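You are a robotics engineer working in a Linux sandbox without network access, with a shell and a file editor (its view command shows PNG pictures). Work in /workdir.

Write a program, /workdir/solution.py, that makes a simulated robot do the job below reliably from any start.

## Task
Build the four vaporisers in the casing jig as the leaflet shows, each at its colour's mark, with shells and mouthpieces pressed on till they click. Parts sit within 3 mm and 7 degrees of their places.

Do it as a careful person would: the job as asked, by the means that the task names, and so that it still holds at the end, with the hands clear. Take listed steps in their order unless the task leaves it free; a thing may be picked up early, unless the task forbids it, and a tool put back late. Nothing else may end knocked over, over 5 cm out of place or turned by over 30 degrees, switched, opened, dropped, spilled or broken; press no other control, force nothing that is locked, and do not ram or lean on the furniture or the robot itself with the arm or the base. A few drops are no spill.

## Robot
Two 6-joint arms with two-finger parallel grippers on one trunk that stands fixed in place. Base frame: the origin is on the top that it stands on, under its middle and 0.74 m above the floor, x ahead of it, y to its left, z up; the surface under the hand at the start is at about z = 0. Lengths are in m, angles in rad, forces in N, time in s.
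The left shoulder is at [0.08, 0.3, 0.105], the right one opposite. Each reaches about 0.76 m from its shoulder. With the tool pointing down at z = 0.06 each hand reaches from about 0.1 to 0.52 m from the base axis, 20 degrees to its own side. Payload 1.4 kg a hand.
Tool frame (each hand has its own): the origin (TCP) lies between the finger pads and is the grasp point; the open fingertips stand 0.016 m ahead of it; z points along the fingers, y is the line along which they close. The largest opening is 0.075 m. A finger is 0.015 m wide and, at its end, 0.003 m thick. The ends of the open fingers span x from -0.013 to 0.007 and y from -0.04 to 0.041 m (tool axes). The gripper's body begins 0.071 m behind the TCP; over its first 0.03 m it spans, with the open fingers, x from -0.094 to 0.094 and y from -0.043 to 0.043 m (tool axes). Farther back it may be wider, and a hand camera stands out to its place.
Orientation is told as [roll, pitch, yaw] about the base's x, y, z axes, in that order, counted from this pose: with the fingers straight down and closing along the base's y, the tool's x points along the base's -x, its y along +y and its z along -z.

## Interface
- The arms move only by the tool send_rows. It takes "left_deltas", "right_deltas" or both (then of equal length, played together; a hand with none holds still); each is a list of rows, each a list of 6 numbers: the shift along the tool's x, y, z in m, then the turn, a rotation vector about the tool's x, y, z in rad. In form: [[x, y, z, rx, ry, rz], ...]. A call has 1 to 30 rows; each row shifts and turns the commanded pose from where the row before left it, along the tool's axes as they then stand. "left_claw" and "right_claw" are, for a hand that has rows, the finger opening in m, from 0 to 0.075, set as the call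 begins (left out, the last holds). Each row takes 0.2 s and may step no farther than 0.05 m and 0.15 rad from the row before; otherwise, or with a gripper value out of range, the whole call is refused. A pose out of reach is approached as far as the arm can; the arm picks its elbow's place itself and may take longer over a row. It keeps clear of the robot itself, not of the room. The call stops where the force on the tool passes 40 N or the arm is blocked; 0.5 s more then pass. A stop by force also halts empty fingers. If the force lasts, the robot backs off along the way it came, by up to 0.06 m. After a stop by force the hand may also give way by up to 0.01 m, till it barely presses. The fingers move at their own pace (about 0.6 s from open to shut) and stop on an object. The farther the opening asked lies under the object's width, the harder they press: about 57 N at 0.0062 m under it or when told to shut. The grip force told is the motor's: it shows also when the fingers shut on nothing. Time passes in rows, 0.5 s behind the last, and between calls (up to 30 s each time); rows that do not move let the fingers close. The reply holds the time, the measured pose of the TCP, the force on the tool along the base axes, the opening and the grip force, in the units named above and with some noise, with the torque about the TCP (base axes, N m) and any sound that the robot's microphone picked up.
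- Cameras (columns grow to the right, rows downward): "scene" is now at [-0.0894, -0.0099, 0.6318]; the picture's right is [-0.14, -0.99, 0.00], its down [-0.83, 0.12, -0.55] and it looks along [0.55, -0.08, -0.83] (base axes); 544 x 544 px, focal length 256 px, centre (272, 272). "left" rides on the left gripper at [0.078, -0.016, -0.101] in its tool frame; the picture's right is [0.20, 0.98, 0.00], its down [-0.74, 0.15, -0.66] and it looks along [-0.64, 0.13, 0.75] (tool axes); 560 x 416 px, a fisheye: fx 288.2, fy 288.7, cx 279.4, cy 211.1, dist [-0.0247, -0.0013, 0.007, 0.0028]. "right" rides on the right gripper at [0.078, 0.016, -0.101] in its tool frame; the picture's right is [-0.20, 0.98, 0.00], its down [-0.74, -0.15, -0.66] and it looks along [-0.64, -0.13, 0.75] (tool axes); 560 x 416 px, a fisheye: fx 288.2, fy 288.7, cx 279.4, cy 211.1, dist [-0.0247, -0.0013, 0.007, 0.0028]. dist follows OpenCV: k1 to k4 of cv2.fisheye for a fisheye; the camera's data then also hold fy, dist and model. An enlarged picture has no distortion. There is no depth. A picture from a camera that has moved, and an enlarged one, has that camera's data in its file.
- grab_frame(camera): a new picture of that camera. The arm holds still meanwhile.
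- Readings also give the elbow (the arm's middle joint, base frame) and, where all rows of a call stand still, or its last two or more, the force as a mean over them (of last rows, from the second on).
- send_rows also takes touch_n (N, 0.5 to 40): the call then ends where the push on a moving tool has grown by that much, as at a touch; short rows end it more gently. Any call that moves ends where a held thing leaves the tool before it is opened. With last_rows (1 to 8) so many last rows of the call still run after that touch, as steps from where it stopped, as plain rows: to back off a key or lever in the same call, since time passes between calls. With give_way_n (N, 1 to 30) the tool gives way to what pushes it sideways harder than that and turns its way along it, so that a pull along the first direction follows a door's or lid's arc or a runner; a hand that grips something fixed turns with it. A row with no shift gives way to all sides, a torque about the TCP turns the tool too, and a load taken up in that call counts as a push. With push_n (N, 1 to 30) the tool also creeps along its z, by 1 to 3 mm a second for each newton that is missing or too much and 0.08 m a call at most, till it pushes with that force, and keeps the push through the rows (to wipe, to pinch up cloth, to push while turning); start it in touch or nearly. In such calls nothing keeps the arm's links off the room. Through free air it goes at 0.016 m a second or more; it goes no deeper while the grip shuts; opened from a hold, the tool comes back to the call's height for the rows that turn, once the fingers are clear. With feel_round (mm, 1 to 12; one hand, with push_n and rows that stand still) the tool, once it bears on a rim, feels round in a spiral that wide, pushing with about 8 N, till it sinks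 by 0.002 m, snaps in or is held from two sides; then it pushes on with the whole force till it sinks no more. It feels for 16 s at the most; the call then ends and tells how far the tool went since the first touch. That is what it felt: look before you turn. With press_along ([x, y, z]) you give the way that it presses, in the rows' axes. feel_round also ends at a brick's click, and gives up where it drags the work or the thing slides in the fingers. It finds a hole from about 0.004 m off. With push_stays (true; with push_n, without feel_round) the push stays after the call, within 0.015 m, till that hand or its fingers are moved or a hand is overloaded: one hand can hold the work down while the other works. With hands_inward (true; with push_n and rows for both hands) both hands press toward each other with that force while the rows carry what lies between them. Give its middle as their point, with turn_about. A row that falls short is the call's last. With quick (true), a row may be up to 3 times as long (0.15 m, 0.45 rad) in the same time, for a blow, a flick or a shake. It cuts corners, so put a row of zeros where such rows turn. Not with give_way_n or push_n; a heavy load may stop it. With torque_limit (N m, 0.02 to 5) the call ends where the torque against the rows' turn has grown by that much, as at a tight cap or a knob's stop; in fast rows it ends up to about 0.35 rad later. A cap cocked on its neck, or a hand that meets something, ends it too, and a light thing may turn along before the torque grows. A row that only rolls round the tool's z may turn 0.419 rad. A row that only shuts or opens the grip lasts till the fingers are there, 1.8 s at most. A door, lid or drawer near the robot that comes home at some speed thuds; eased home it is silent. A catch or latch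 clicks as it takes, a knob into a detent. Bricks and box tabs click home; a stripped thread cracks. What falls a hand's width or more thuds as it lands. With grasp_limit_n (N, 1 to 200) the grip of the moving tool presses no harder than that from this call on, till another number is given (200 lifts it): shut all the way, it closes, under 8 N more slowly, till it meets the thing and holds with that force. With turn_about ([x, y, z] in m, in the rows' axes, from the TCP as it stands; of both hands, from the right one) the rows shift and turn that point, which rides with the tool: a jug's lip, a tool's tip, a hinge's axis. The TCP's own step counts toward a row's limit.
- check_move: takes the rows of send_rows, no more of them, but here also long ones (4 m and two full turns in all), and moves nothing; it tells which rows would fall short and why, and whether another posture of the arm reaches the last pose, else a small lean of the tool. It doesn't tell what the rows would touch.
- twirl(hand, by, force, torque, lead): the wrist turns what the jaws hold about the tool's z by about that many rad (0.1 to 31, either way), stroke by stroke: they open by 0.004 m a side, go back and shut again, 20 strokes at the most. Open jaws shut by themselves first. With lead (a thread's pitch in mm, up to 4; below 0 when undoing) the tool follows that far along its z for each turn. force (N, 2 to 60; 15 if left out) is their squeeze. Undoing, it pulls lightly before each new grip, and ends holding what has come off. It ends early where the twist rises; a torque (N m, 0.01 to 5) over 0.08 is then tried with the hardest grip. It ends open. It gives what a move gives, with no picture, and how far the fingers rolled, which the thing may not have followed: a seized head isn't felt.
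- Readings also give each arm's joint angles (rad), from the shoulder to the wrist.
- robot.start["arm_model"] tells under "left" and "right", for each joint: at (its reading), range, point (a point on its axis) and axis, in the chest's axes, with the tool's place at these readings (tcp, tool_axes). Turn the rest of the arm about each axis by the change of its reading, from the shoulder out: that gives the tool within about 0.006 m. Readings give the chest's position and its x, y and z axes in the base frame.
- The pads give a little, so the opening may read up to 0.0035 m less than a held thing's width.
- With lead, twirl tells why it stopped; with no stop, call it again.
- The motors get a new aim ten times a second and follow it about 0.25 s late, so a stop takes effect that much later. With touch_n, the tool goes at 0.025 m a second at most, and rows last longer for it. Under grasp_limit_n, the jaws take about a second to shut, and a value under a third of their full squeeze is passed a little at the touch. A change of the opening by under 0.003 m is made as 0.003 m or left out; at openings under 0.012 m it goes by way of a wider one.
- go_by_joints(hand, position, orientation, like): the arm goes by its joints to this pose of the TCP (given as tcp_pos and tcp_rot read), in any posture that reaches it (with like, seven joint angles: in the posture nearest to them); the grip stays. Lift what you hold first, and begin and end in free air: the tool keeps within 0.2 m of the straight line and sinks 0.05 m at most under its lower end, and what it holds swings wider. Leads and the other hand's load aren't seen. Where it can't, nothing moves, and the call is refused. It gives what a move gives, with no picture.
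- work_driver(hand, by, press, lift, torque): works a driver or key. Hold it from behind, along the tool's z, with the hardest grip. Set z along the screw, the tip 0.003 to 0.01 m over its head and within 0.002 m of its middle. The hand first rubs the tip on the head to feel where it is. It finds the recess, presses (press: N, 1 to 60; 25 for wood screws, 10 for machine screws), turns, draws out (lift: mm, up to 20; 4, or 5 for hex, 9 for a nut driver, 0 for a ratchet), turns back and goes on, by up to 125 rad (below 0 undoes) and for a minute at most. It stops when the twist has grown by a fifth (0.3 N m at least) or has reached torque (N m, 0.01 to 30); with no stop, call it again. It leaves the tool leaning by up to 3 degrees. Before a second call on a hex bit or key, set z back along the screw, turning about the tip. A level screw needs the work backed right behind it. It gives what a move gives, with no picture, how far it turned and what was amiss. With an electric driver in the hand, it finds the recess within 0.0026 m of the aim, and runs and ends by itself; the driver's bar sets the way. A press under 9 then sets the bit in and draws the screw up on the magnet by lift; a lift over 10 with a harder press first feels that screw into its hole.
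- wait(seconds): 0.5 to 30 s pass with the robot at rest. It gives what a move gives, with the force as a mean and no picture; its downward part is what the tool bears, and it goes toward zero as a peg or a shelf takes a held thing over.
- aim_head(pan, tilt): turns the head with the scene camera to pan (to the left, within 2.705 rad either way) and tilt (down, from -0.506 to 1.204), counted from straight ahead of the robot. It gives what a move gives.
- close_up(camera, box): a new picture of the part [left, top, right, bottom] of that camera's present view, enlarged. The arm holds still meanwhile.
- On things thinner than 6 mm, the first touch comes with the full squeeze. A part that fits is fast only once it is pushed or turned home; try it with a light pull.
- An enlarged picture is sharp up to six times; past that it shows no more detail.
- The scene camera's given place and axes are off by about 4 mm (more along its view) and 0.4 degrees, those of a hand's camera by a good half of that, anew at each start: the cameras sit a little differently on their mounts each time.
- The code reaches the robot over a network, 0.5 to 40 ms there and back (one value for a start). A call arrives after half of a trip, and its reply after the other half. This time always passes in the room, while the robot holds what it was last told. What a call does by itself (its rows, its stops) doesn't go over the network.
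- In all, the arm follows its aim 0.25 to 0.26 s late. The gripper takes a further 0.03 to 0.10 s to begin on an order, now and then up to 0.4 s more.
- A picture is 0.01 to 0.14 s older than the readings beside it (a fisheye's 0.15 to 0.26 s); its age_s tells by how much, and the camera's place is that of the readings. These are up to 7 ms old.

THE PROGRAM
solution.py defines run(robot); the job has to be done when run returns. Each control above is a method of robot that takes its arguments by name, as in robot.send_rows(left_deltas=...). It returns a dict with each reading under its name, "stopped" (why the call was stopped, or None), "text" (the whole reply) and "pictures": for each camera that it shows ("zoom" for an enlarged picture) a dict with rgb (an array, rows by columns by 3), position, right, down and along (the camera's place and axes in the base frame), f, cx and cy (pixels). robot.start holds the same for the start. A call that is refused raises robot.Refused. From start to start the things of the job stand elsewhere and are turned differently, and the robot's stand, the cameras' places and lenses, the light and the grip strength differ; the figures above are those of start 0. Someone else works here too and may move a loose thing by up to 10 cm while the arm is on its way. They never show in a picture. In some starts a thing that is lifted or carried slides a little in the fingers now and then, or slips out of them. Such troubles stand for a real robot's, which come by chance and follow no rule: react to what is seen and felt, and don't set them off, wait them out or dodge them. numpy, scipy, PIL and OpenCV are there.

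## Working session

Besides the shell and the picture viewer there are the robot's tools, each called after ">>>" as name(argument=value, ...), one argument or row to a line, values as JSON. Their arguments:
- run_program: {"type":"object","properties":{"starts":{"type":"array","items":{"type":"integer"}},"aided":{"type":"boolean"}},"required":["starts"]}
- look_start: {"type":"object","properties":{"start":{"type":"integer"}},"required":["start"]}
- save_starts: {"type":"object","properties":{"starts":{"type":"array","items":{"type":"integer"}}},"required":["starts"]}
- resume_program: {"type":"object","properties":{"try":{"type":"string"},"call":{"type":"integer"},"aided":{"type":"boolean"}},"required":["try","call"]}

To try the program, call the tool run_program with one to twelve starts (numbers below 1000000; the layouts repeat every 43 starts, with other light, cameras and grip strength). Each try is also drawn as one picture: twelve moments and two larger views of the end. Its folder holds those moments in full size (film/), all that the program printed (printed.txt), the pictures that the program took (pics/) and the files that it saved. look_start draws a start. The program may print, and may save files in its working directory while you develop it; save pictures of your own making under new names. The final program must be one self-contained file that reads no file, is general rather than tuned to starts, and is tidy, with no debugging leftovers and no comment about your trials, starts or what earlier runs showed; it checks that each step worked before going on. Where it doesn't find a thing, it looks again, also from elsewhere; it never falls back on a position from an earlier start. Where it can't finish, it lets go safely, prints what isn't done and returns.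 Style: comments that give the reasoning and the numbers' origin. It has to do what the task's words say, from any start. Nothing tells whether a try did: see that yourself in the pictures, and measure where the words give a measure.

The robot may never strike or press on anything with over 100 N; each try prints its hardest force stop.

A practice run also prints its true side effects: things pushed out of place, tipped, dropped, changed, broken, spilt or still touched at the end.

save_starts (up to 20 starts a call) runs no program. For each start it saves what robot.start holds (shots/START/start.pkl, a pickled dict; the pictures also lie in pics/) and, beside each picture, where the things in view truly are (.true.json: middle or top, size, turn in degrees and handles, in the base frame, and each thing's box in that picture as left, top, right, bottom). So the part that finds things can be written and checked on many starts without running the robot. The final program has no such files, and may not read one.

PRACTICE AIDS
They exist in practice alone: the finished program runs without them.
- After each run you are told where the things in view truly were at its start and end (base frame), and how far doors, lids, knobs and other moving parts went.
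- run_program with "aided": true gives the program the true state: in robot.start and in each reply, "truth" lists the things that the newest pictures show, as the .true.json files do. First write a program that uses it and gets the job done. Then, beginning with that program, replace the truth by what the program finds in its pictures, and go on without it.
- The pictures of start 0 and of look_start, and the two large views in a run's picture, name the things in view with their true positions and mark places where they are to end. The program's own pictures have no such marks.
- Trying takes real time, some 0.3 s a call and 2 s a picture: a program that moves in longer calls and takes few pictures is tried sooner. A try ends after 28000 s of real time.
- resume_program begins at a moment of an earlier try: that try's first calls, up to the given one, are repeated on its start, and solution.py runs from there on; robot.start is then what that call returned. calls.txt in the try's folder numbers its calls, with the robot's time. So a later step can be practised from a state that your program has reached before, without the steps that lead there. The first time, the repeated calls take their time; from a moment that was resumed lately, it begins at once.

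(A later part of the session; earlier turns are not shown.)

```bash
cd /workdir; cat src/h_bench.py
```

```text
from g_plan import *  # DEV


# ---------------------------------------------------------------------------
# The bench: what stands where, as the cameras last saw it.
# ---------------------------------------------------------------------------
NARROW = 14 * MM  # fingers this close hide little from their camera
HIGH = 95 * MM  # over a core that was not seen, even one that stands on the jig


class Nest:
    """A place in the jig, and the parts built in it so far."""

    def __init__(self, jig, k, colour):
        self.T, self.colour, self.parts = jig.T @ shift((k - 1.5) * PITCH * MM, 0, PLATE * MM), colour, []
        self.doubtful, self.troubles = False, 0

    @property
    def kind(self):
        """What goes in next; None when it is complete."""
        return STEPS[len(self.parts)] if len(self.parts) < len(STEPS) else None

    def takes(self, part):
        return part.kind is self.kind and part.paint in (self.colour, WHITE)

    def seats(self, kind):
        """The ways round that a part may sit, over the cap as that lies."""
        T = self.under(self.parts[0].T if self.parts else self.T, self.T) @ shift(z=kind.level)
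        return [T, T @ HALF_TURN][:1 + kind.symmetric]

    def under(self, T, like):
        """The upright pose on the plate under pose T, the same way round as pose `like`."""
        M = inv(self.T) @ T
        yaw = wrap(np.arctan2(M[1, 0], M[0, 0]), np.pi) + np.pi * (like[:3, 0] @ self.T[:3, 0] < 0)
        return self.T @ pose(rz(yaw), (*M[:2, 3], 0))

    def begun(self, part):
        """The seat of a part that is already on its way there, and needs only a push."""
        for seat in self.seats(part.kind) if part.kind.clicks else ():
            height = np.clip(part.T[2, 3] - seat[2, 3], 0, part.kind.lips[0] - 2 * MM)
            if within(shift(z=height) @ seat, part.T, (0, 0, 0), 4 * MM, 7):
                return seat
        return None


class Bench:
    def __init__(self, robot):
        self.robot, self.rng = robot, np.random.default_rng(0)
        self.arms = [Arm(robot, hand) for hand in ("left", "right")]
        self.parts, self.nests = new_parts(), []
        self.jig, self.furniture = None, []
        self.base = [Thing("pole", POLE_FOOT, shift(5 * MM))] + [
            Thing("plate", ARM_PLATE, shift(*arm.read_foot[:2, 3])) for arm in self.arms]
        self.out = None  # the arm that is not parked
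        self.misread = []  # what the scene camera took for a part, and a hand's camera did not

    def things(self, without=None):
        """All that stands on the bench."""
        held = [arm.held for arm in self.arms]
        return [t for t in self.base + self.furniture + self.parts
                if t.T is not None and t is not without and t not in held]

    def near(self, point, without=None):
        return [t for t in self.things(without) if t.shape.radius < 0.2 and norm(t.middle - point) < t.shape.radius + 0.12]

    def loose(self):
        """The parts that are not built in, and whose places are known."""
        built = [part for nest in self.nests for part in nest.parts]
        return [part for part in self.parts if part.T is not None and part not in built]

    def missing(self):
        return [part for part in self.parts if part.T is None]

    def distrust(self, part, reading):
        """From now on, only a hand's camera is believed about a part at that place."""
        self.misread.append(Thing(part.name, part.shape, reading.T))
        part.lose(reading.middle)

    def space(self, arm, floor=0.0):
        return Space(arm, self.arms[arm is self.arms[0]], self.things(), floor)

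    # -- Getting about ----------------------------------------------------------

    def travel(self, arm, Q, opening=None, floor=0.0, then=()):
        """Takes an arm to a posture through free air, after parking the other. It sets out only if
        the robot would go on from there to the postures `then`, too."""
        if self.out not in (None, arm):
            self.park()
        self.out = arm
        load = (arm.load, arm.in_hand) if arm.held else None
        width = arm.read("gripper_width") if opening is None else max(opening, arm.opening)
        space = self.space(arm, floor)
        try:
            for _ in range(6):
                path = space.route(arm.posture, Q, width, load, self.rng)
                if not arm.refuses(path, then):
                    break
                if arm.from_barred(np.array([Q, *then])).min() < 5 * MM:
                    raise Barred(f"the {arm.hand} arm would meet the robot itself")
        except Trouble:
            if space.room(arm.posture, width, load) < 5 * MM:  # hemmed in: straight up is the way out
                arm.line(shift(z=40 * MM) @ arm.tool @ shift(z=-15 * MM), step=8 * MM, rest=1)
            raise
        if load:  # DEV
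            dev.say("   carry", len(path), "rows, top %.0f" % (link_frames(arm.foot, path)[-1][:, 2, 3].max() / MM))  # DEV
        arm.follow(path, opening)

    def go(self, arm, *stops, opening=None):
        """Travels to the first of the poses that the tool has to reach."""
        Q = joints_for(arm.foot, np.array(stops))
        if np.isnan(Q).any():
            raise Trouble(f"the {arm.hand} arm is too short")
        self.travel(arm, Q[0], opening, then=Q[1:])

    def park(self):
        if self.out:
            self.travel(self.out, PARKED)
            self.out = None

    def unfold(self):
        """From the start, both hands go straight up and back; nothing has been seen yet."""
        for arm in self.arms:
            if self.jig is None and norm((arm.posture - PARKED) * REACH) > 0.05:
                arm.learn_mount()
                Q = np.linspace(arm.posture, PARKED, 40)
                arm.follow(self.space(arm).timed(Q, np.full(len(Q), FAR)), 40 * MM)

    # -- The scene camera -------------------------------------------------------

    def overview(self, pan=0.0, tilt=1.05):
        """One sharp picture of the bench, put together from enlarged tiles; None without a jig in it."""
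        self.robot.aim_head(pan=pan, tilt=tilt)
        frame = self.robot.grab_frame(camera="scene")["pictures"]["scene"]
        gains = white_balance(frame["rgb"][200:350, 200:350])
        coarse = View(frame, gains)
        jig = self.jig.T if self.jig else find_jig(coarse)
        if jig is None:
            return None
        corners = [(x, jig[1, 3] + y, 0) for x in (-0.05, 0.62) for y in (-0.5, 0.42)]
        uv = np.clip(coarse.pixels(np.array(corners)), 0, coarse.size - 1)
        low, high = uv.min(0) - (0, 12), uv.max(0)
        f = 1000  # gives about 1.3 px per mm at the bench
        zoom, tile = f / frame["f"], coarse.size[0] * frame["f"] / f
        centre = (np.array([frame["cx"], frame["cy"]]) - low) * zoom
        size = tuple(int(n) for n in (high - low) * zoom)
        image, tiles = np.zeros((size[1], size[0], 3), np.uint8), [frame]
        counts = np.ceil((high - low) / (0.98 * tile)).astype(int)
        for u, v in itertools.product(*(np.linspace(a, max(a, b - tile), n) for a, b, n in zip(low, high, counts))):
            u, v = np.clip((u, v), 0, coarse.size - tile)
            box = [float(x) for x in (u, v, u + tile, v + tile)]
            tiles.append(self.robot.close_up(camera="scene", box=box)["pictures"]["zoom"])
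        for picture in tiles:
            k = f / picture["f"]
            M = np.c_[k * np.eye(2), centre - 0.5 - k * (np.array([picture["cx"], picture["cy"]]) - 0.5)]
            cv2.warpAffine(picture["rgb"], M, size, image, cv2.INTER_LINEAR, cv2.BORDER_TRANSPARENT)
        view = View(dict(frame, rgb=image, f=f, cx=centre[0], cy=centre[1]), gains)
        # The jig lies level on the bench, which tells how the camera truly sits.
        prior = spread([6, 6, 12], 0.4, view.C[:3, :3]) + spread(0, [0, 0, 3])
        fit = locate(view, JIG, jig, prior, [part for part in self.parts if part.T is not None], 8 * MM)
        dev.say("jig support", fit.support)  # DEV
        if fit.support < 0.4:
            return None
        if self.jig is None:
            P, ray = fit.world[:3, 3], fit.world[:3, 3] - view.C[:3, 3]
            self.jig = Thing("jig", JIG, pose(rz(np.arctan2(fit.world[1, 0], fit.world[0, 0])), P - ray * P[2] / ray[2]))
            self.nests = [Nest(self.jig, k, colour) for k, colour in enumerate(COLOURS)]
        view.C = self.jig.T @ inv(fit.T)
        return view

    def furnish(self, view):
        """Rack, leaflet and the next station's lid are sought where the station's plan has them,
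        counted from the jig; the walls belong to the bench that the jig is screwed to."""
        self.furniture = [self.jig]
        for name, shape, place, play in (("rack", RACK, (0, 0.114), 15), ("leaflet", LEAFLET, (0, 0.218), 15),
                                         ("lid", LID, (-0.42, 0.045), 8)):
            fit = locate(view, shape, self.jig.T @ shift(*place), spread([play, play, 0.5], [0.1, 0.1, 3]), slack=2 * play * MM)
            dev.say(name, fit.support, dev.six(gap(self.jig.T @ shift(*place), fit.world)))  # DEV
            self.furniture.append(Thing(name, shape, fit.world))
        for size, place in (((100, 1400), (0.572, 0)), ((2000, 100), (0, 0.462)), ((420, 420), (-0.7, 0.18))):
            height = 900 if 100 in size else 150
            self.furniture.append(Thing("wall", Shape([block(MIXED, 0, height, *size)], spacing=1), self.jig.T @ shift(*place)))

    def zone(self, P, margin=0.0):
        """Whether a part of this job can be at P: between lid and wall, and not behind the leaflet."""
        x, y, _ = apply(inv(self.jig.T), P)
        return (-0.37 + margin < x < 0.52 - margin and y + margin < (0.225 if abs(x) < 0.21 + margin else 0.4)
                and P[0] > -0.08 + margin)

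    def robot_screens(self):
        """The robot as it hides the bench from a camera."""
        screens = [self.base[0]]
        for arm in self.arms:
            screens.append(Thing("foot", ARM_FOOT, shift(*arm.read_foot[:2, 3])))
            screens.append(Thing("upper arm", UPPER_ARM, link_frames(arm.foot, arm.posture)[1]))
        return screens

    def gone(self, view, screens, part):
        """Whether a view shows that a part is not where it was thought."""
        others = self.near(part.middle, part) + screens
        corners = apply(part.T, part.shape.corners)
        if in_sight(view, view.C, corners[corners[:, 2] > part.middle[2]], others).mean() < 0.7:
            return False
        fit = locate(view, part.shape, part.T, spread(2.5, 2), others, 6 * MM, fine=False)
        if fit.support < 0.6:  # DEV
            dev.say("   doubt", part.name, "%.2f" % fit.support, fit.count, dev.six(gap(part.T, fit.world)))  # DEV
        return fit.support < 0.45 or not within(part.T, fit.world, part.shape.centre, 7 * MM, 12)

    def search(self, view, screens, distance, parts, askew=False):
        """Seeks missing parts in a view. Returns the places of the paint that is still unexplained."""
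        search = Search(view, self.furniture[:3] + self.base[1:], screens, self.zone, distance, askew)
        for part in search.run(parts, [part for part in self.parts if part.T is not None]):
            part.clicked = False
            dev.say("found", part.name, (part.middle * 1e3).round(), "tilt", round(np.arccos(part.T[2, 2]) / DEG), "askew" * askew)  # DEV
        gain = search.gains()
        return [P for paint in {part.paint for part in parts if part.T is None} for _, _, P in search.patches(gain, paint)]

    def survey(self):
        """Checks the whole bench with the scene camera. Returns the view and what hides things in it."""
        self.park()
        views = (self.overview(*aim) for aim in ((0, 1.05), (-0.3, 0.95), (0.3, 0.95)))
        view = next((view for view in views if view is not None), None)
        if view is None:
            raise Trouble("the jig is not to be seen")
        self.furnish(view)
        screens = self.robot_screens()
        for part in [part for part in self.loose() if self.gone(view, screens, part)]:
            part.lose()
        for nest in self.nests:  # while the top part is in its place, so are those under it
            top = [part for part in nest.parts if part.kind is not SEAL][-1:]
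            nest.doubtful |= any(self.gone(view, screens, part) for part in top)
        return view, screens

    # -- The hand cameras -------------------------------------------------------

    def calibrate(self, arm):
        """Shows the arm the jig from the postures that teach it most."""
        space = self.space(arm, HIGH)
        choices = np.vstack([space.vantages(self.jig.T[:3, 3], (0.22, far), self.rng)[:40] for far in (0.29, 0.4)])
        good, mounted = 0, 0

        def worth(Q):
            read = arm.as_read(Q)
            slopes = arm.slopes(lambda errors: inv(arm.camera(errors, read)) @ self.jig.T)
            far = norm(arm.camera(None, read)[:3, 3] - self.jig.T[:3, 3]) / 0.25
            return (np.linalg.slogdet(slopes @ arm.doubt @ slopes.T + arm.REST * far ** 2)[1] - 12 * np.log(far)
                    - 2 * norm((Q - arm.posture) * REACH))

        for _ in range(min(10, len(choices))):
            best = np.argmax([worth(Q) for Q in choices])
            self.travel(arm, choices[best], NARROW if mounted else 40 * MM, HIGH)
            choices = np.delete(choices, best, 0)
            if mounted < 2:
                mounted += arm.learn_mount()
            view = arm.look(apply(self.jig.T, JIG.corners) if good else None, 20 * MM)
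            before = arm.camera()  # DEV
            fit = arm.find(view, JIG, self.jig.T, np.zeros((6, 6)), self.things(self.jig), trust=0.55)
            dev.fit(view, fit, "calibrate")  # DEV
            dev.say("   surprise %.1f" % fit.surprise, dev.six(gap(before, arm.camera())), "left", dev.six(gap(self.jig.T, fit.world)))  # DEV
            good += fit.support > 0.55 and fit.surprise < 5
            if good == 5:
                break
        dev.say(arm.hand, dev.six(arm.errors[:6]), arm.errors[6:16] / DEG, dev.six(arm.errors[16:]))  # DEV
        if good < 3:
            raise Trouble(f"the {arm.hand} hand's camera does not find the jig")
        arm.calibrated = True

    def go_and_see(self, point, distances, points, weights, things, floor=0.0):
        """Takes a hand's camera to where it sees most of the weighted points past the things.
        Returns that arm, or None if neither has a view of the point."""
        options = []
        for arm in self.arms:
            for Q in self.space(arm, floor).vantages(point, distances, self.rng)[:16]:
                tool = link_frames(arm.foot, Q)[-1]
                seen = in_sight(arm.lens, tool @ arm.mount, points, things + [Thing("fingers", fingers_shape(NARROW), tool)])
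                options.append((weights[seen].sum() * (1 if arm is self.out else 0.9), arm, Q))
        if not options:
            return None
        _, arm, Q = max(options, key=lambda option: option[0])
        self.travel(arm, Q, NARROW, floor)
        return arm

    def scout(self, view, screens, hints, looks):
        """Seeks the missing parts with the hands' cameras: where there are hints of them, such as
        unexplained paint, where they were last seen, and where the scene camera's view could not see."""
        cells = np.array([(x, y, 10 * MM) for x in np.arange(-0.06, 0.62, 0.02) for y in np.arange(-0.85, 0.85, 0.02)
                          if self.zone((x, y, 0)) and np.hypot(x - 0.06, abs(y) - 0.3) < 0.7])
        cells[room_among(self.furniture[:2], np.c_[cells, np.zeros(len(cells))]) < 20 * MM, 2] = 25 * MM
        free = room_among(self.things() + screens, np.c_[cells, np.zeros(len(cells))]) > 0
        blur = np.exp(-0.5 * (cdist(cells, cells) / 0.04) ** 2)

        def around(P, radius):
            return 0.0 if P is None else np.exp(-0.5 * (np.linalg.norm((cells - P)[:, :2], axis=1) / radius) ** 2)

        # Things are seldom put down level with the arms' feet or behind them.
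        hidden = np.where(in_sight(view, view.C, cells, self.things() + screens), 0.05, 1.0) \
            * (0.15 + ramp(cells[:, 0], -0.02, 0.08))
        for _ in range(looks):
            missing = self.missing()
            if not missing:
                return
            hinted = sum(8 * around(P, 0.02) for P in hints)
            weights = free * sum(part.unseen * (hidden * (1 + 5 * around(part.last_seen, 0.12))
                                                + 3 * around(part.last_seen, 0.04) + hinted) for part in missing)
            point = cells[(blur @ weights).argmax()]
            close, fade = around(point, 0.11) > 0.6, 1 - 0.6 * around(point, 0.04)
            for part in missing:
                part.unseen = part.unseen * fade
            arm = self.go_and_see(point, (0.21, 0.3), cells[close], weights[close],
                                  self.things() + self.robot_screens()[1::2], HIGH)
            if arm is None:
                continue
            view, screens = arm.look(cells[close], 15 * MM), self.robot_screens() + arm.screens()
            for part in self.loose():
                if norm(part.middle - point) < 0.11 and self.gone(view, screens, part):
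                    part.lose()
            for askew in (False, True):
                patches = self.search(view, screens, norm(point - view.C[:3, 3]), self.missing(), askew)
            hints = hints + [P for P in patches if all(norm(P - Q) > 0.03 for Q in hints)]
            seen = close & in_sight(view, view.C, cells, self.things() + screens, 30)
            for part in missing:
                part.unseen = part.unseen * np.where(seen, 0.15, 1)
            dev.scene(view, self.parts, screens)  # DEV
```

```bash
cd /workdir; cat src/i_hands.py
```

```text
from h_bench import *  # DEV


# ---------------------------------------------------------------------------
# Handling: taking a part, setting it down, and building it in.
# ---------------------------------------------------------------------------
# Where a part that catches on an edge is tried next, in mm along and across the camera's
# view. Along it the pictures tell least.
PECKS = np.array([(0, 0), (0, 0), (1.2, 0), (-1.2, 0), (0, 0.9), (0, -0.9), (2.3, 0), (-2.3, 0),
                  (1.2, 1.2), (-1.2, -1.2), (1.2, -1.2), (-1.2, 1.2)]) * MM


class Hands(Bench):
    # -- Loose parts ------------------------------------------------------------

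    def fit_loose(self, arm, part, margin):
        view = arm.look(apply(part.T, part.shape.corners), margin)
        T, others = part.T, self.near(part.middle, part)
        if not part.kind.symmetric:
            marks = [facing(view, part, arm.find(view, part.shape, way, part.doubt, others, trust=np.inf),
                            others + arm.screens()) for way in (T, T @ HALF_TURN)]
            dev.say("   facing %.2f %.2f" % tuple(marks))  # DEV
            T = T @ HALF_TURN if marks[1] > marks[0] + 0.03 else T
        fit = arm.find(view, part.shape, T, part.doubt, others, trust=0.75)
        if part.kind is SHELL and band_wrong(view, part, fit.world, others + arm.screens()):
            T = fit.world @ shift(z=LENGTH * MM) @ pose(rx(np.pi))
            fit = arm.find(view, part.shape, T, part.doubt, others, trust=np.inf)
        dev.fit(view, fit, part.name)  # DEV
        dev.say("   sharp %.2f surprise %.1f" % (fit.sharpness, fit.surprise), dev.six(gap(T, fit.world)))  # DEV
        return fit

    def sight(self, arm, part, margin=16 * MM, least=0.45):
        """Finds where this arm will meet a loose part. One that lies as was thought mostly has a support
        of 0.75 or more; otherwise it is sought all round that place, in any pose. If nothing better
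        turns up, the `least` will do: white on white, half of an outline is not to be seen."""
        believed = Thing(part.name, part.shape, part.T)
        fit = self.fit_loose(arm, part, margin)
        if fit.support < 0.75:
            view = arm.look(apply(part.T, part.shape.corners), 70 * MM)
            for askew in (False, True):
                part.lose(believed.middle)
                self.search(view, self.robot_screens() + arm.screens(), norm(believed.middle - view.C[:3, 3]), [part], askew)
                dev.scene(view, [part], self.parts)  # DEV
                if part.T is not None:
                    fit = max(fit, self.fit_loose(arm, part, margin), key=lambda f: f.sharpness)
                if fit.support > 0.75:
                    break
        if fit.support < least:
            self.distrust(part, believed)
            raise Trouble(f"the {part.name} is not where it was seen")
        part.T, part.doubt = fit.world, fit.doubt + spread(1, 0.5)

    # -- The part in the hand ---------------------------------------------------

    def feel_load(self, arm, view, others):
        """Measures how the held part sits in the fingers; True if it is seen there.

        It can slide down between them, and swing a little about the line that they close along. But
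        it seldom does, while glossy sides and a white ground often make a wrong pose fit fairly well:
        so the pose that it had is given up only for one that fits clearly better.
        """
        M, back = inv(arm.mount), inv(view.C)
        others = [(t.shape, back @ t.T) for t in others] + [(arm.screens()[0].shape, M)]
        pinch, R = TIP / 2 * UP, turn6(M[:3, :3])
        down = np.r_[-arm.tool[2, :3] * [1, 0, 1], 0, 0, 0]

        def fit_from(start, T, shifts, turns, slide, slack):
            lever = np.eye(6)
            lever[:3, 3:] = -skew(T[:3, 3] - pinch)
            prior = lever @ spread(shifts, turns) @ lever.T + np.outer(down, down) * slide ** 2
            return Fit(view, arm.load, M @ T, R @ prior @ R.T, others, slack, M @ start)

        def swung(degrees):
            return shift(*pinch) @ pose(ry(degrees * DEG)) @ shift(*-pinch) @ arm.in_hand

        # Each fit is tied to the grip, since errors along the line of sight would add up from fit to fit.
        tries = ((1 * MM,) if arm.seen_well else (1 * MM, 2 * MM, 5 * MM))
        fit = max((fit_from(arm.in_hand, arm.gripped, [1, 0.5, 1], [1, 2, 1], MM, slack) for slack in tries),
                  key=lambda f: f.evidence)
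        if fit.support < 0.8:
            starts = [nudge(arm.in_hand, down * by * MM) for by in (0, 2, 4, 8)] + [swung(a) for a in (-7, 7)]
            moved = max((fit_from(T, arm.in_hand, [1.5, 0.5, 1.5], [1, 5, 1], 5 * MM, slack)
                         for T in starts for slack in (2 * MM, 6 * MM)[:1 + (T is starts[0])]), key=lambda f: f.evidence)
            dev.say("   still %.2f %.2f %.0f moved %.2f %.2f %.0f" % (fit.support, fit.sharpness, fit.evidence, moved.support, moved.sharpness, moved.evidence), dev.six(gap(fit.T, moved.T)))  # DEV
            if moved.support > 0.6 and moved.evidence > fit.evidence + 0.15 * max(fit.count, 100):
                fit, arm.gripped, arm.seen_well = moved, arm.mount @ moved.T, 0.0
        dev.say("   in hand", dev.six(gap(arm.gripped, arm.mount @ fit.T)), "step", dev.six(gap(arm.in_hand, arm.mount @ fit.T)), "sharp %.2f" % fit.sharpness)  # DEV
        view.load_fit = fit  # DEV
        seen = fit.support > (0.35 if arm.seen_well else 0.5)
        if seen and fit.sharpness > arm.seen_well - 0.12:
            arm.in_hand, arm.seen_well = arm.mount @ fit.T, max(arm.seen_well, fit.sharpness)
        return seen

    def check_load(self, arm):
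        view = arm.look(apply(arm.carried, arm.load.corners), 14 * MM)
        seen = self.feel_load(arm, view, self.near(arm.tool[:3, 3]))
        dev.fit(view, view.load_fit, "held")  # DEV
        return seen

    @staticmethod
    def shifted(move, times=1):
        """Whether the part has moved in the fingers by more than the move's clearances allow for."""
        return not move.begun and not within(move.G, inv(move.arm.in_hand), TIP * UP, times * 4 * MM, times * 6)

    def take(self, move):
        """Grips and lifts a part; leaves it alone if it turns out to lie otherwise than was planned for."""
        arm, part, planned = move.arm, move.part, move.part.T
        tool = planned @ move.G
        try:
            self.go(arm, tool @ shift(z=-BACK), tool, shift(z=LIFT) @ tool, opening=move.opening)
        except Barred:
            return
        self.sight(arm, part)
        if not within(planned, part.T, part.shape.centre, 7 * MM, 9):
            return
        tool = part.T @ move.G
        blocked = (arm.line(tool @ shift(z=-0.8 * BACK), tool @ shift(z=-2 * MM), step=8 * MM) or norm(arm.force) > 9
                   or arm.settle(tool, 0.7 * MM))
        if not blocked:
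            pinched = inv(arm.tool) @ part.T @ shift(z=move.height)
            dev.say("   closing", dev.six(gap(inv(move.G), inv(arm.tool) @ part.T)), arm.force)  # DEV
            arm.stay(opening=0.0, grasp_limit_n=part.kind.squeeze)
        width = arm.read("gripper_width")
        dev.say("   width %.1f of %.1f" % (width / MM, move.width / MM), arm.read("grasp_force"), arm.force)  # DEV
        if blocked or not move.width / 2 < width < move.width + 3 * MM:
            arm.stay(opening=move.opening)
            arm.line(arm.tool @ shift(z=-BACK), step=8 * MM, rest=1)
            part.doubt = part.doubt + spread([2, 2, 0], [0, 0, 2])
            raise Trouble(f"the fingers missed the {part.name}")
        # The jaws have centred the part and squared it up between them.
        meant = inv(move.G) @ shift(z=move.height)
        arm.gripped = arm.in_hand = nudge(meant, gap(meant, pinched) * [1, 0, 1, 0, 1, 0]) @ shift(z=-move.height)
        arm.held, arm.seen_well = part, 0.0
        if not move.begun:
            arm.line(shift(z=LIFT) @ arm.tool, step=8 * MM, rest=1)
            if not self.check_load(arm):
                raise Trouble(f"the {part.name} does not sit in the fingers as it should")

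    @staticmethod
    def let_go(move):
        arm = move.arm
        move.part.T, arm.held = arm.carried, None
        arm.stay(opening=move.release)
        if arm.read("gripper_width") < move.release - 2 * MM:  # a finger bears on something and would drag it along
            arm.stay(opening=move.width + 2 * MM)
        arm.line(arm.tool @ shift(z=-BACK), step=8 * MM, rest=1)

    def set_down(self, move):
        """Lowers the held part till it touches, lets it go, and sees how it has come to rest."""
        arm, part = move.arm, move.part
        tool = move.target @ inv(arm.in_hand)
        self.go(arm, shift(z=LIFT) @ tool, tool)
        height = 3 * MM if self.check_load(arm) else LIFT
        if self.shifted(move):
            return
        dev.checkpoint("over place " + part.name, self)  # DEV
        over = shift(z=height) @ move.target @ inv(arm.in_hand)
        if not (arm.line(over, step=8 * MM) or norm(arm.force) > 9 or arm.settle(over, 1.5 * MM)):
            arm.sink(arm.tool, np.arange(2 * MM, height + 12 * MM, 1.5 * MM), 2.5)
        arm.ease()
        self.let_go(move)
        part.T, part.doubt, part.clicked = move.rest, spread([2.5, 2.5, 0.7], [1, 1, 4]), False
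        self.sight(arm, part, 25 * MM, 0.35)

    def abandon(self, arm):
        """The last resort: lowers the held part onto whatever is under it, and opens the hand."""
        part = arm.held
        low = min(apply(arm.carried, arm.load.corners)[:, 2].min(), arm.tool[2, 3])
        arm.line(shift(z=-low - 5 * MM) @ arm.tool, step=5 * MM, touch_n=8)
        arm.held = None
        part.lose(arm.carried[:3, 3])
        arm.stay(opening=arm.read("gripper_width") + 12 * MM)
        arm.line(shift(z=LIFT) @ arm.tool @ shift(z=-BACK), step=8 * MM, rest=1)

    # -- Parts in the jig -------------------------------------------------------

    def view_nest(self, arm, nest, points):
        """A picture with the jig in it, which tells where the camera truly is. Returns it with the
        move from true poses to the poses that this arm has to go to for them."""
        view = arm.look(np.vstack([points, nest.T[:3, 3]]), 42 * MM)
        fit = arm.find(view, JIG, self.jig.T, np.zeros((6, 6)), self.things(self.jig))
        view.jig_fit = fit  # DEV
        dev.say("   jig", dev.six(gap(self.jig.T, fit.world)), "sd", dev.six(np.sqrt(np.diag(fit.doubt))))  # DEV
        local = fit.world @ inv(self.jig.T) if fit.support > 0.5 else np.eye(4)
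        view.C = inv(local) @ view.C
        view.screens = [Thing(t.name, t.shape, inv(local) @ t.T) for t in arm.screens()]
        return view, local

    def measure(self, view, nest, part, T, doubt, slack=4 * MM):
        """Fits a part that stands in a nest; doubt is in its own axes."""
        inside = nest.parts[2] if part.kind is SEAL else None
        others = [Thing(t.name, open_shell(t.paint), t.T) if t is inside else t for t in self.near(T[:3, 3], part)]
        R = turn6(T[:3, :3])
        fit = locate(view, part.shape, T, R @ doubt @ R.T + spread(0.25, 0.15), others + view.screens, slack)
        fit.mark = facing(view, part, fit, others + view.screens) if part.kind is CORE else 0.0
        return fit

    def seated(self, view, nest, part):
        """Whether a part sits in its place in the nest; if so, notes just how."""
        kind, seat = part.kind, nest.seats(part.kind)[0]
        doubt = spread([0.8, 0.6, 0.8], [0.6, 0.6, 1.5]) if kind is CORE else spread(1, [0.7, 0.7, 2.5])
        fit = self.measure(view, nest, part, seat, doubt)
        dev.fit(view, [view.jig_fit, fit], "built")  # DEV
        dev.say("   built", dev.own(seat, fit.world), "mark %.2f" % fit.mark, dev.truth(part.name))  # DEV
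        # Much of a core's outline is white on white.
        if fit.support < (0.42 if kind is CORE else 0.55) or not within(seat, fit.world, part.shape.centre, 3.5 * MM, 6):
            return False
        if shows_through(view, part.shape, fit, self.jig, self.near(seat[:3, 3], part) + view.screens) > 0.55:
            return False
        if kind is CORE and fit.mark < max(self.measure(view, nest, part, seat @ HALF_TURN, doubt).mark - 0.1, -0.5):
            return False
        part.T = shift(z=seat[2, 3] - fit.world[2, 3]) @ fit.world
        part.doubt = spread([0.5, 0.5, 0.8], [0.3, 0.3, 0.8])
        return True

    def refit(self, view, nest, base, move):
        """The pose of a built part that the held one is about to go onto."""
        if move.part.kind is SHELL and base.kind is CAP and move.arm.carried[2, 3] < 45 * MM:
            return base.T  # close under the shell too little of the cap is seen
        fit = self.measure(view, nest, base, base.T, base.doubt)
        view.fits.append(fit)  # DEV
        dev.say("   base", dev.six(gap(base.T, fit.world)))  # DEV
        if fit.count > 80 and fit.support < 0.3 and not move.begun:
            dev.fit(view, view.fits, "aim")  # DEV
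            raise Trouble(f"the {base.name} is no longer in its place")
        if base.kind is CAP and fit.support > 0.7:  # it has 1.5 mm of play in the nest, and may have been pushed
            base.T = shift(z=base.T[2, 3] - fit.world[2, 3]) @ fit.world
        return fit.world if fit.support > 0.55 else base.T

    def aim(self, move, nest, lips):
        """Looks at the held part and at what it goes onto. For each of the lips, returns the pose
        that this arm has to bring it down towards for it to pass."""
        arm, kind = move.arm, move.part.kind
        view, local = self.view_nest(arm, nest, apply(arm.carried, arm.load.corners))
        if not self.feel_load(arm, view, self.near(nest.T[:3, 3])):
            raise Trouble(f"the {move.part.name} does not sit in the fingers as it should")
        view.fits = [view.jig_fit, view.load_fit]  # DEV
        goals = {}
        for lip in lips:
            edge = nest.T @ shift(z=lip)
            # A shell goes over the core, which may lean, and only then onto the cap.
            base = next((part for part in nest.parts[2::-1] if kind is not SHELL or lip > 0.02 or part.kind is CAP), None)
            if base:
                edge = self.refit(view, nest, base, move) @ shift(z=kind.level + lip - base.kind.level)
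            goals[lip] = local @ shift(z=edge[2, 3] - lip - nest.T[2, 3]) @ nest.under(edge, move.target)
        dev.fit(view, view.fits, "aim")  # DEV
        return goals

    @staticmethod
    def fingers_down(move, lip):
        """The height of the held part at which the opened fingers come level with the lip."""
        fingers = placed(inv(move.arm.in_hand), hand_balls(move.release, 1))
        return lip - (fingers[:, 2] - fingers[:, 3]).min()

    def depths(self, move, lip):
        """The steps down from 2 mm over a lip: short ones past it, then on till the part must have met
        its seat. Fingers that open inside the shell wedge in it, so with a seal they stay over its rim."""
        kind, end = move.part.kind, -4.5 * MM
        if lip != kind.lips[-1]:
            end = lip - 7.5 * MM
        elif kind is SEAL:
            end = max(self.fingers_down(move, lip) + MM, -MM)
        steps, total = np.r_[3, 4.5, 6, 8:30:2] * MM, lip + 2 * MM - end
        return [*steps[steps < total - 0.7 * MM], total]

    @staticmethod
    def press(arm, point):
        """Presses harder and harder till it clicks; True if it has. Such fits take up to 30 N."""
        for _ in range(14):
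            if "snap" in arm.sounds or arm.force[2] > 34 or arm.bear(point, 4):
                break
            dev.say("      press", dev.six(gap(pose(arm.carried[:3, :3], point), arm.carried)), arm.force.round(1), arm.sounds)  # DEV
        return "snap" in arm.sounds

    def pass_lip(self, move, nest, goals, lips):
        """Brings the held part down past the first of its lips; past the last, on till it is home."""
        arm, kind = move.arm, move.part.kind
        lip, last = lips[0], len(lips) == 1
        for tried, peck in enumerate(PECKS):
            height = gap(goals[lip], arm.carried)[2]
            if tried == 0 and height < lip - 2 * MM:  # it was gripped where it already stood
                met = not last or arm.sink(arm.tool, np.arange(2 * MM, max(height, 0) + 5 * MM, 2 * MM))
            else:
                if height < lip - 2 * MM:
                    arm.line(shift(z=lip - height) @ arm.tool, step=4 * MM)
                guard = dict(touch_n=12) if height > lip + 30 * MM else {}
                if arm.line(shift(z=lip + 4 * MM) @ goals[lip] @ inv(arm.in_hand), step=5 * MM, rest=1, **guard):
                    break
                if tried < 2 or tried % 2 == 0:
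                    goals.update(self.aim(move, nest, lips))
                    if self.shifted(move, 2):
                        break
                along = unit((goals[lip] - arm.camera())[:3, 3] * [1, 1, 0])
                offset = peck[0] * along + peck[1] * np.cross(UP, along) + (lip + 2 * MM) * UP
                over = shift(*offset) @ goals[lip] @ inv(arm.in_hand)
                if arm.line(over) or arm.settle(over):
                    break
                dev.say("   peck", tried, dev.own(goals[lip], arm.carried), arm.force)  # DEV
                met = arm.sink(over, self.depths(move, lip), 3.5 if last else 6)
            height = gap(goals[lip], arm.carried)[2]
            dev.say("   lowered", met, "lip %.1f" % (lip / MM), dev.own(goals[lip], arm.carried), arm.force)  # DEV
            # Heights are seen to about 2 mm, so a stop that is less far past the lip may be on it.
            past = lip - 4 * MM
            if last:
                past = min(lip - 2.3 * MM, (2.6 if kind.clicks and tried < 4 and not move.begun else 5) * MM)
            if kind is CAP and tried:  # the fingers may have stopped it, on the nest's rim
                past = max(past, self.fingers_down(move, lip) + MM)
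            if not met or height < past:
                if not last and met:
                    arm.ease()
                if not (last and kind.clicks) or self.press(arm, goals[lip][:3, 3]):
                    return
                break  # it has slid in the fingers by now, or it is wedged
            arm.ease()
        raise Trouble(f"the {move.part.name} does not go home")

    def build_in(self, move, nest):
        """Puts the held part in its place, lets it go and checks it."""
        arm, part, kind = move.arm, move.part, move.part.kind
        if not move.begun:
            self.go(arm, shift(z=kind.rise + HOVER) @ move.target @ inv(arm.in_hand))
        dev.checkpoint("hover " + part.name, self)  # DEV
        try:
            goals = self.aim(move, nest, kind.lips)
            if self.shifted(move):
                return
            arm.sounds = []
            for k in range(len(kind.lips)):
                self.pass_lip(move, nest, goals, kind.lips[k:])
        except Trouble:
            nest.doubtful = True
            if arm.held:
                arm.ease()
                height = gap(move.target, arm.carried)[2]
                # Pulled off again, it might take the others along; let go, it finds its own way straight.
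                if kind.clicks and not move.begun and height < 0.8 * kind.lips[0] - 2 * MM:
                    self.let_go(move)
                    part.lose()
                else:
                    arm.line(shift(z=kind.rise + HOVER - height) @ arm.tool, step=6 * MM, rest=1)
            raise
        part.clicked = kind.clicks
        arm.ease()
        dev.versus(arm, "in")  # DEV
        self.let_go(move)
        view, _ = self.view_nest(arm, nest, apply(move.target, part.shape.corners))
        if not self.seated(view, nest, part):
            nest.doubtful = True
            part.lose()
            raise Trouble(f"the {part.name} is not seen in its place")
        nest.parts.append(part)
        dev.checkpoint("built " + part.name, self)  # DEV

    def inspect(self, nest):
        """Finds out with a hand's camera what truly stands in a nest. A part is taken to have left
        its place only if two views say so."""
        kind = nest.kind or MOUTHPIECE
        corners = apply(nest.seats(kind)[0], next(iter(kind.shapes.values())).corners)
        points = np.vstack([corners[::len(corners) // 30], apply(self.jig.T, JIG.points[::40])])
        others = [t for t in self.things(self.jig) if t not in nest.parts]
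        for last in (False, True):
            arm = self.go_and_see(corners.mean(0), (0.17, 0.22), points, self.rng.random(len(points)), others)
            if arm is None:
                raise Trouble("no hand can look at the jig")
            view, _ = self.view_nest(arm, nest, corners)
            part = next((p for p in self.missing() if nest.takes(p)), None)
            if part and self.on_its_way(view, nest, part):
                break
            if not nest.parts or self.seated(view, nest, nest.parts[-1]):
                if part is None or last:
                    break
            elif last:
                nest.parts.pop().lose()
                while nest.parts and not self.seated(view, nest, nest.parts[-1]):
                    nest.parts.pop().lose()
        nest.doubtful = False

    def on_its_way(self, view, nest, part):
        """Seeks a missing part in its seat and on the way down to it; True if it is there."""
        kind = part.kind
        if self.seated(view, nest, part):
            if part.clicked or not kind.clicks:
                nest.parts.append(part)
            return True
        heights = np.arange(3 * MM, kind.lips[0] + 4 * MM, (3 + 3 * (kind is SHELL)) * MM)
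        ways = [pose(rx(a * DEG)) @ turn for a in ((0,) if kind is SHELL else (0, 15, -15))
                for turn in [np.eye(4), HALF_TURN][:2 - kind.symmetric]]
        fits = [self.measure(view, nest, part, nest.seats(kind)[0] @ shift(z=height) @ way, spread(2.5, 6), 5 * MM)
                for height in heights for way in ways]
        fit = max(fits, key=lambda f: f.sharpness + f.mark)
        dev.fit(view, fit, "on its way")  # DEV
        dev.say("   at", dev.own(nest.seats(kind)[0], fit.world))  # DEV
        if fit.support > 0.7:
            part.T, part.doubt, part.clicked = fit.world, spread(1.5, 2), False
        return fit.support > 0.7
```

```bash
cd /workdir; cat src/j_job.py; cat src/devlog.py; cat dev/stub.py; cat dev/build.py
```

```text
from i_hands import *  # DEV


# ---------------------------------------------------------------------------
# The job: what to do next, and what to do when that goes wrong.
# ---------------------------------------------------------------------------
class Job(Hands):
    TRIES = 12  # so many troubles with one nest, and it is left as it is
    PATIENCE = 40  # the same for the whole job
    ROUNDS = 400  # a job without troubles takes about 70

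    def __init__(self, robot):
        super().__init__(robot)
        self.move, self.nest = None, None  # the move under way, and the nest that it is made for
        self.checked = None  # the step at which stock was last taken; None after a trouble
        self.fumbles = 0  # troubles with the part that is now in the hand

    def step(self):
        """The first of the leaflet's steps that is not done, and the nests that still need it."""
        nests = [nest for nest in self.nests if nest.kind and nest.troubles < self.TRIES]
        nests = [nest for nest in nests if nest in dev.choose(self)]  # DEV
        step = min((len(nest.parts) for nest in nests), default=len(STEPS))
        return step, [nest for nest in nests if len(nest.parts) == step]

    def take_stock(self):
        """Finds out anew where everything is."""
        view, screens = self.survey()
        for nest in self.nests:
            if nest.doubtful or any(nest.takes(part) and part.last_seen is not None
                                    and norm((part.last_seen - nest.T[:3, 3])[:2]) < 0.04 for part in self.missing()):
                self.inspect(nest)
        sought = self.missing()
        patches = self.search(view, screens, 0.75, sought)
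        for part in sought:
            if part.T is not None and any(t.shape is part.shape and norm(t.middle - part.middle) < 10 * MM for t in self.misread):
                patches.append(part.middle)
                part.T = None
        dev.scene(view, self.parts, screens)  # DEV
        for arm in self.arms:
            if not arm.calibrated:
                self.calibrate(arm)
        step, nests = self.step()
        needed = any(nest.takes(part) for nest in nests for part in self.missing())
        if self.missing():
            self.scout(view, screens, patches, 10 if needed else 5 * bool(nests))
        self.checked = step
        dev.checkpoint("stock", self)  # DEV

    def planner(self, part):
        return Planner(self.arms, self.things(), part, self.zone, self.move)

    def in_the_way(self, nest, part):
        """Whether another loose part is where this one has to come down."""
        seat, kind = nest.seats(part.kind)[0], part.kind
        points = np.vstack([apply(shift(z=z) @ seat, part.shape.points[::5]) for z in np.linspace(0, kind.rise + HOVER, 5)])
        others = [other for other in self.loose() if other is not part]
        return room_among(others, np.c_[points, np.zeros(len(points))]).min() < 2 * MM

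    def seats_for(self, part):
        return next(nest for nest in self.nests if part.paint in (nest.colour, WHITE)).seats(part.kind)

    def choose(self, nests):
        """The best move for one of these nests. Where there is none, one that makes room."""
        options, crowded = [], []
        for nest in nests:
            for part in [part for part in self.loose() if nest.takes(part)]:
                planner, seat = self.planner(part), nest.begun(part)
                if seat is not None:
                    move = planner.straight_in(planner.builds([seat]))
                    move.begun = True
                else:
                    move = Move() if self.in_the_way(nest, part) else planner.to_seat(nest.seats(part.kind))
                if np.isfinite(move.cost):
                    options.append((move.cost + 0.3 * (move.arm is not self.out), move, nest))
                else:
                    crowded.append((nest, part, nest.T[:3, 3] if planner.can_pick() else part.middle))
            if options and not nest.kind.coloured:  # any of the like parts will do for any nest
                break
        if options:
            return min(options, key=lambda option: option[0])[1:]
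        for reach in (0.06, 0.11):
            for nest, part, spot in crowded:
                for other in sorted(self.loose(), key=lambda other: norm((other.middle - spot)[:2])):
                    if other is not part and norm((other.middle - spot)[:2]) < reach + other.shape.radius:
                        move = self.planner(other).aside(self.seats_for(other), [part.middle, nest.T[:3, 3]])
                        if np.isfinite(move.cost):
                            return move, nest
        for nest in nests:
            nest.troubles += 3
        for _, part, _ in crowded:
            self.distrust(part, part)
        raise Trouble(f"no {nests[0].kind.name} that is still needed can be {'gripped' if crowded else 'found'}")

    def deliver(self):
        """Brings the held part to where it was meant for. If it has slid, that is planned anew;
        after a trouble it is set down, so that stock can be taken."""
        arm, part, nest = self.move.arm, self.move.part, self.nest
        if self.fumbles > 3:
            return self.abandon(arm)
        if self.fumbles or self.shifted(self.move):
            planner, move = self.planner(part), Move()
            if nest.takes(part) and not self.fumbles and not self.in_the_way(nest, part):
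                move = planner.to_seat(nest.seats(part.kind))
            if np.isinf(move.cost):
                move = planner.aside(self.seats_for(part), [nest.T[:3, 3]])
            # Failing all else, it goes back to where it was taken from.
            self.move = move if np.isfinite(move.cost) else Move(0, planner, arm, -1, part.T, 3 * MM, part.T)
            dev.move(self.move, "REPLAN")  # DEV
        if self.move.rest is None:
            self.build_in(self.move, nest)
        else:
            self.set_down(self.move)

    def advance(self):
        """Does the next thing that there is to do; False when nothing is left."""
        if self.out and self.out.held:
            self.deliver()
            return True
        self.unfold()
        self.move, self.nest, self.fumbles = None, None, 0
        step, nests = self.step()
        if step != self.checked:
            self.take_stock()
        elif nests:
            self.move, self.nest = self.choose(nests)
            dev.move(self.move, "MOVE")  # DEV
            self.take(self.move)
        else:
            return False
        return True

    def work(self):
        troubles = 0
        for _ in range(self.ROUNDS):
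            try:
                if troubles > self.PATIENCE or not self.advance():
                    return
            except (Trouble, self.robot.Refused, ValueError, cv2.error) as trouble:
                dev.trouble(trouble, self)  # DEV
                print(f"Looking again: {trouble}.")
                troubles, self.checked = troubles + 1, None
                if self.move:
                    self.fumbles += 1
                    self.nest.troubles += 1
                    ways = [self.move.G, HALF_TURN @ self.move.G][:1 + self.move.part.kind.symmetric]
                    self.move.part.failed += [(self.move.arm, G) for G in ways]

    def close(self):
        """Leaves the hands empty and clear, and tells what is not done."""
        for _ in range(3):
            try:
                if self.out and self.out.held:
                    self.abandon(self.out)
                self.park()
            except (Trouble, self.robot.Refused) as trouble:
                print(f"While parking: {trouble}.")
        undone = [f"{COLOURS[nest.colour]} from its {nest.kind.name} on" for nest in self.nests if nest.kind]
        if not self.nests:
            print("Not done: the jig was not found.")
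        else:
            print(f"Not done: {'; '.join(undone)}." if undone else "All four vaporisers are built.")


def run(robot):
    job = Job(robot)
    job.work()
    job.close()
"""Development logging; not part of the solution."""
import os, pickle, time, re, sys, io
import numpy as np, cv2
np.set_printoptions(precision=2, suppress=True, linewidth=200)
ON=False; n=0; clock=0.0; T0=time.time(); file=None; CFG={}; calls=0; ROBOT=None
class OverTime(BaseException): pass
class Proxy:
    def __init__(s,robot): s._r=robot; s.start=robot.start; s.Refused=robot.Refused
    def __getattr__(s,name):
        f=getattr(s._r,name)
        def call(**k):
            global calls,clock
            if time.time()-T0>CFG['LIMIT']: raise OverTime()
            r=f(**k); calls+=1; clock=r.get('clock',clock); s.last=r
            return r
        return call
def begin(robot):
    global ON,file,ROBOT
    ON=True; file=open('dev.txt','w'); os.makedirs('fits',exist_ok=True)
    exec(open('/workdir/dev/cfg.py').read(),CFG); ROBOT=Proxy(robot); return ROBOT
def say(*a):
    if ON: print('%4.0f %4.0f'%(clock,time.time()-T0),*a,file=file,flush=True)
def reply(arm):
    for l in arm.reply['text'].split('\n'):
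        if not re.match(r'(left|right)[_ ](tcp|ft|mean|gripper|grasp|joint|elbow)|clock|chest|head|stops so far',l): say('   !',l[:260])
    if ON: pickle.dump((calls,arm.hand,arm.aim,{k:v for k,v in arm.reply.items() if k not in('pictures','truth')}),open('replies.pkl','ab'))
def six(d): return '(%s)mm (%s)deg'%(' '.join('%.1f'%(x*1e3) for x in d[:3]),' '.join('%.1f'%np.degrees(x) for x in d[3:]))
def registry():
    import c_parts as c
    R={k:getattr(c,k) for k in dir(c) if isinstance(getattr(c,k),(c.Shape,c.Kind))}
    for k,kind in list(R.items()):
        if isinstance(kind,c.Kind): R.update({f'{k}.{p}':s for p,s in kind.shapes.items()})
    return R
def _view(pic,gains,C):
    from d_view import View
    return View(pic,gains,C)
def dump(obj,path):
    import c_parts as c, d_view
    names={id(v):k for k,v in registry().items()}
    class P(pickle.Pickler):
        def persistent_id(s,o):
            if id(o) in names: return names[id(o)]
            if isinstance(o,Proxy): return 'ROBOT'
            if isinstance(o,c.Shape) and hasattr(o,'opening'): return 'fingers %r'%o.opening
        def reducer_override(s,o):
            if isinstance(o,d_view.View): return _view,(*o.made_of,o.C)
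            if isinstance(o,d_view.Outline): return int,()
            return NotImplemented
    with open(path,'wb') as f: P(f).dump(obj)
def load(path):
    import c_parts as c
    R=registry()
    class U(pickle.Unpickler):
        def persistent_load(s,k): return ROBOT if k=='ROBOT' else c.fingers_shape(float(k.split()[1].replace('np.float64(','').strip(')'))) if k.startswith('fingers') else R[k]
    return U(open(path,'rb')).load()
def checkpoint(tag,*state):
    if ON and CFG.get('CHECK',1) and ROBOT is not None: dump(state,'ck%04d.pkl'%calls); say('   CK',calls,tag)
def resume():
    global calls
    calls=int(re.search(r'ck(\d+)',CFG['RESUME']).group(1)); return load('/workdir/runs/'+CFG['RESUME'])
def picture(view): return np.ascontiguousarray(np.clip(view.image*125,0,255).astype('u1')[...,::-1])
def overlay(im,fits):
    for f in fits:
        if hasattr(f,'outline') and f.count:
            f.outline.move(f.T)
            for (u,v),m,g in zip(f.outline.uv,f.miss,f.found):
                cv2.circle(im,(int(u*16),int(v*16)),14,(255,0,255) if g>.5 and abs(m)<2 else (0,255,255),-1,cv2.LINE_AA,4)
    return im
def fit(view,fits,tag):
    global n
    if not ON: return
    fits=fits if isinstance(fits,(list,tuple)) else [fits]
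    im=overlay(picture(view),fits)
    n+=1; cv2.putText(im,'%d %s %.0fs'%(n,tag,clock),(4,16),0,0.5,(255,255,255),1,cv2.LINE_AA)
    cv2.imwrite('fits/%03d.jpg'%n,im,[1,88])
    dump((tag,view,fits),'fits/%03d.pkl'%n)
    say('   #%d'%n,tag,' '.join('sup %.2f n %d'%(f.support,f.count) for f in fits))
def scene(view,parts,*more):
    if not ON: return
    global n
    from d_view import Outline,inv
    im=picture(view)
    for p in parts:
        if p.T is not None:
            for u,v in Outline(view,p.shape,inv(view.C)@p.T,most=60).uv: cv2.circle(im,(int(u*16),int(v*16)),14,(255,0,255),-1,cv2.LINE_AA,4)
    n+=1; cv2.imwrite('fits/%03d.jpg'%n,im,[1,88]); dump(('scene',view,parts,*more),'fits/%03d.pkl'%n)
    say('   #%d scene; missing'%n,[p.name for p in parts if p.T is None])
def start_number(): return int(re.search(r'start(\d+)',os.getcwd()).group(1))
def choose(job): return [job.nests[k] for k in CFG.get('NESTS',{}).get(start_number(),range(4))]
def truth(name=''):
    """aided runs: what the newest pictures show"""
    return [(t['name'],t['centre'],t.get('tilt'),t.get('yaw')) for t in ROBOT.last.get('truth') or [] if name in t['name']][:2]
def own(A,B):
    """B seen from A, in A's axes"""
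    from a_geom import gap,turn6
    return six(turn6(A[:3,:3].T)@gap(A,B))
def move(m,tag):
    say(tag,m.part.name,m.arm.hand,"cost %.1f width %.0f height %.0f lean %.0f"%(m.cost,m.width*1e3,m.height*1e3,np.degrees(np.arccos(np.clip(-m.G[2,2],-1,1)))),"final" if m.rest is None else "via tilt %.0f at %s"%(np.degrees(np.arccos(np.clip(m.target[2,2],-1,1))),(m.rest[:2,3]*1e3).round()))
def trouble(t,job):
    import traceback
    say('TROUBLE',t)
    if type(t).__name__!='Trouble': say(traceback.format_exc())
def versus(arm,tag):
    """aided: the held part as reckoned, and truly"""
    from a_geom import apply
    if arm.held.kind.name not in CFG.get('VERSUS',()): return
    T=arm.tool@arm.in_hand; c=apply(T,arm.held.shape.centre); v=arm.look(apply(T,arm.held.shape.corners),0.02); fit(v,[],tag)
    t=min(ROBOT.last.get('truth') or [],key=lambda t:np.linalg.norm(np.array(t['centre'])-c),default=None)
    if t: say('   versus',tag,(c*1e3).round(1),'tilt %.1f'%np.degrees(np.arccos(T[2,2])),'true',t['centre'],t.get('tilt'))
import sys; sys.path[:0]=['/workdir/src','/workdir/dev']
import traceback, devlog as dev, j_job
def force_drops(chances):
    """practice: let go of parts in mid-carry, to exercise the recovery"""
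    import numpy as np
    rng=np.random.default_rng(dev.start_number()); follow=j_job.Arm.follow; left=dict(chances)
    def dropping(arm,path,opening=None):
        if arm.held and len(path)>6 and left.get(arm.held.kind.name,0)>0 and rng.random()<0.5:
            left[arm.held.kind.name]-=1; k=int(rng.integers(2,len(path)-2)); follow(arm,path[:k])
            part,arm.held=arm.held,None; arm.send([arm.aim,arm.aim],arm.read('gripper_width')+0.012)
            part.lose(j_job.apply(arm.tool@arm.in_hand,part.shape.centre)); dev.say('FORCED DROP',part.last_seen)
            raise j_job.Trouble(f'the {part.name} was dropped on purpose')
        follow(arm,path,opening)
    j_job.Arm.follow=dropping
def run(robot):
    robot=dev.begin(robot)
    try:
        if dev.start_number() in dev.CFG.get('DROPS',{}): force_drops(dev.CFG['DROPS'][dev.start_number()])
        if dev.CFG.get('RESUME'): __import__(dev.CFG['EXPERIMENT']).run(*dev.resume())
        elif dev.CFG.get('EXPERIMENT'): __import__(dev.CFG['EXPERIMENT']).run(robot)
        else: j_job.run(robot)
    except dev.OverTime: dev.say('OVER TIME'); print('over time')
    except Exception: dev.say(traceback.format_exc()); print(traceback.format_exc()[-600:])
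"""build.py [out]: joins src/ into one file"""
import sys,glob,re,os,ast
out=sys.argv[1] if len(sys.argv)>1 else '/workdir/solution.py'
parts=[]
for f in sorted(glob.glob('/workdir/src/?_*.py')):
    parts.append(''.join(l for l in open(f) if not l.rstrip().endswith('# DEV')).strip('\n'))
text='\n\n\n'.join(parts)+'\n'
text=re.sub(r'\n{4,}','\n\n\n',text)
ast.parse(text); assert not re.search(r'\bdev\.|DEV',text)
open(out,'w').write(text); print(len(text.split('\n')),'lines; longest',max(map(len,text.split('\n'))))
```

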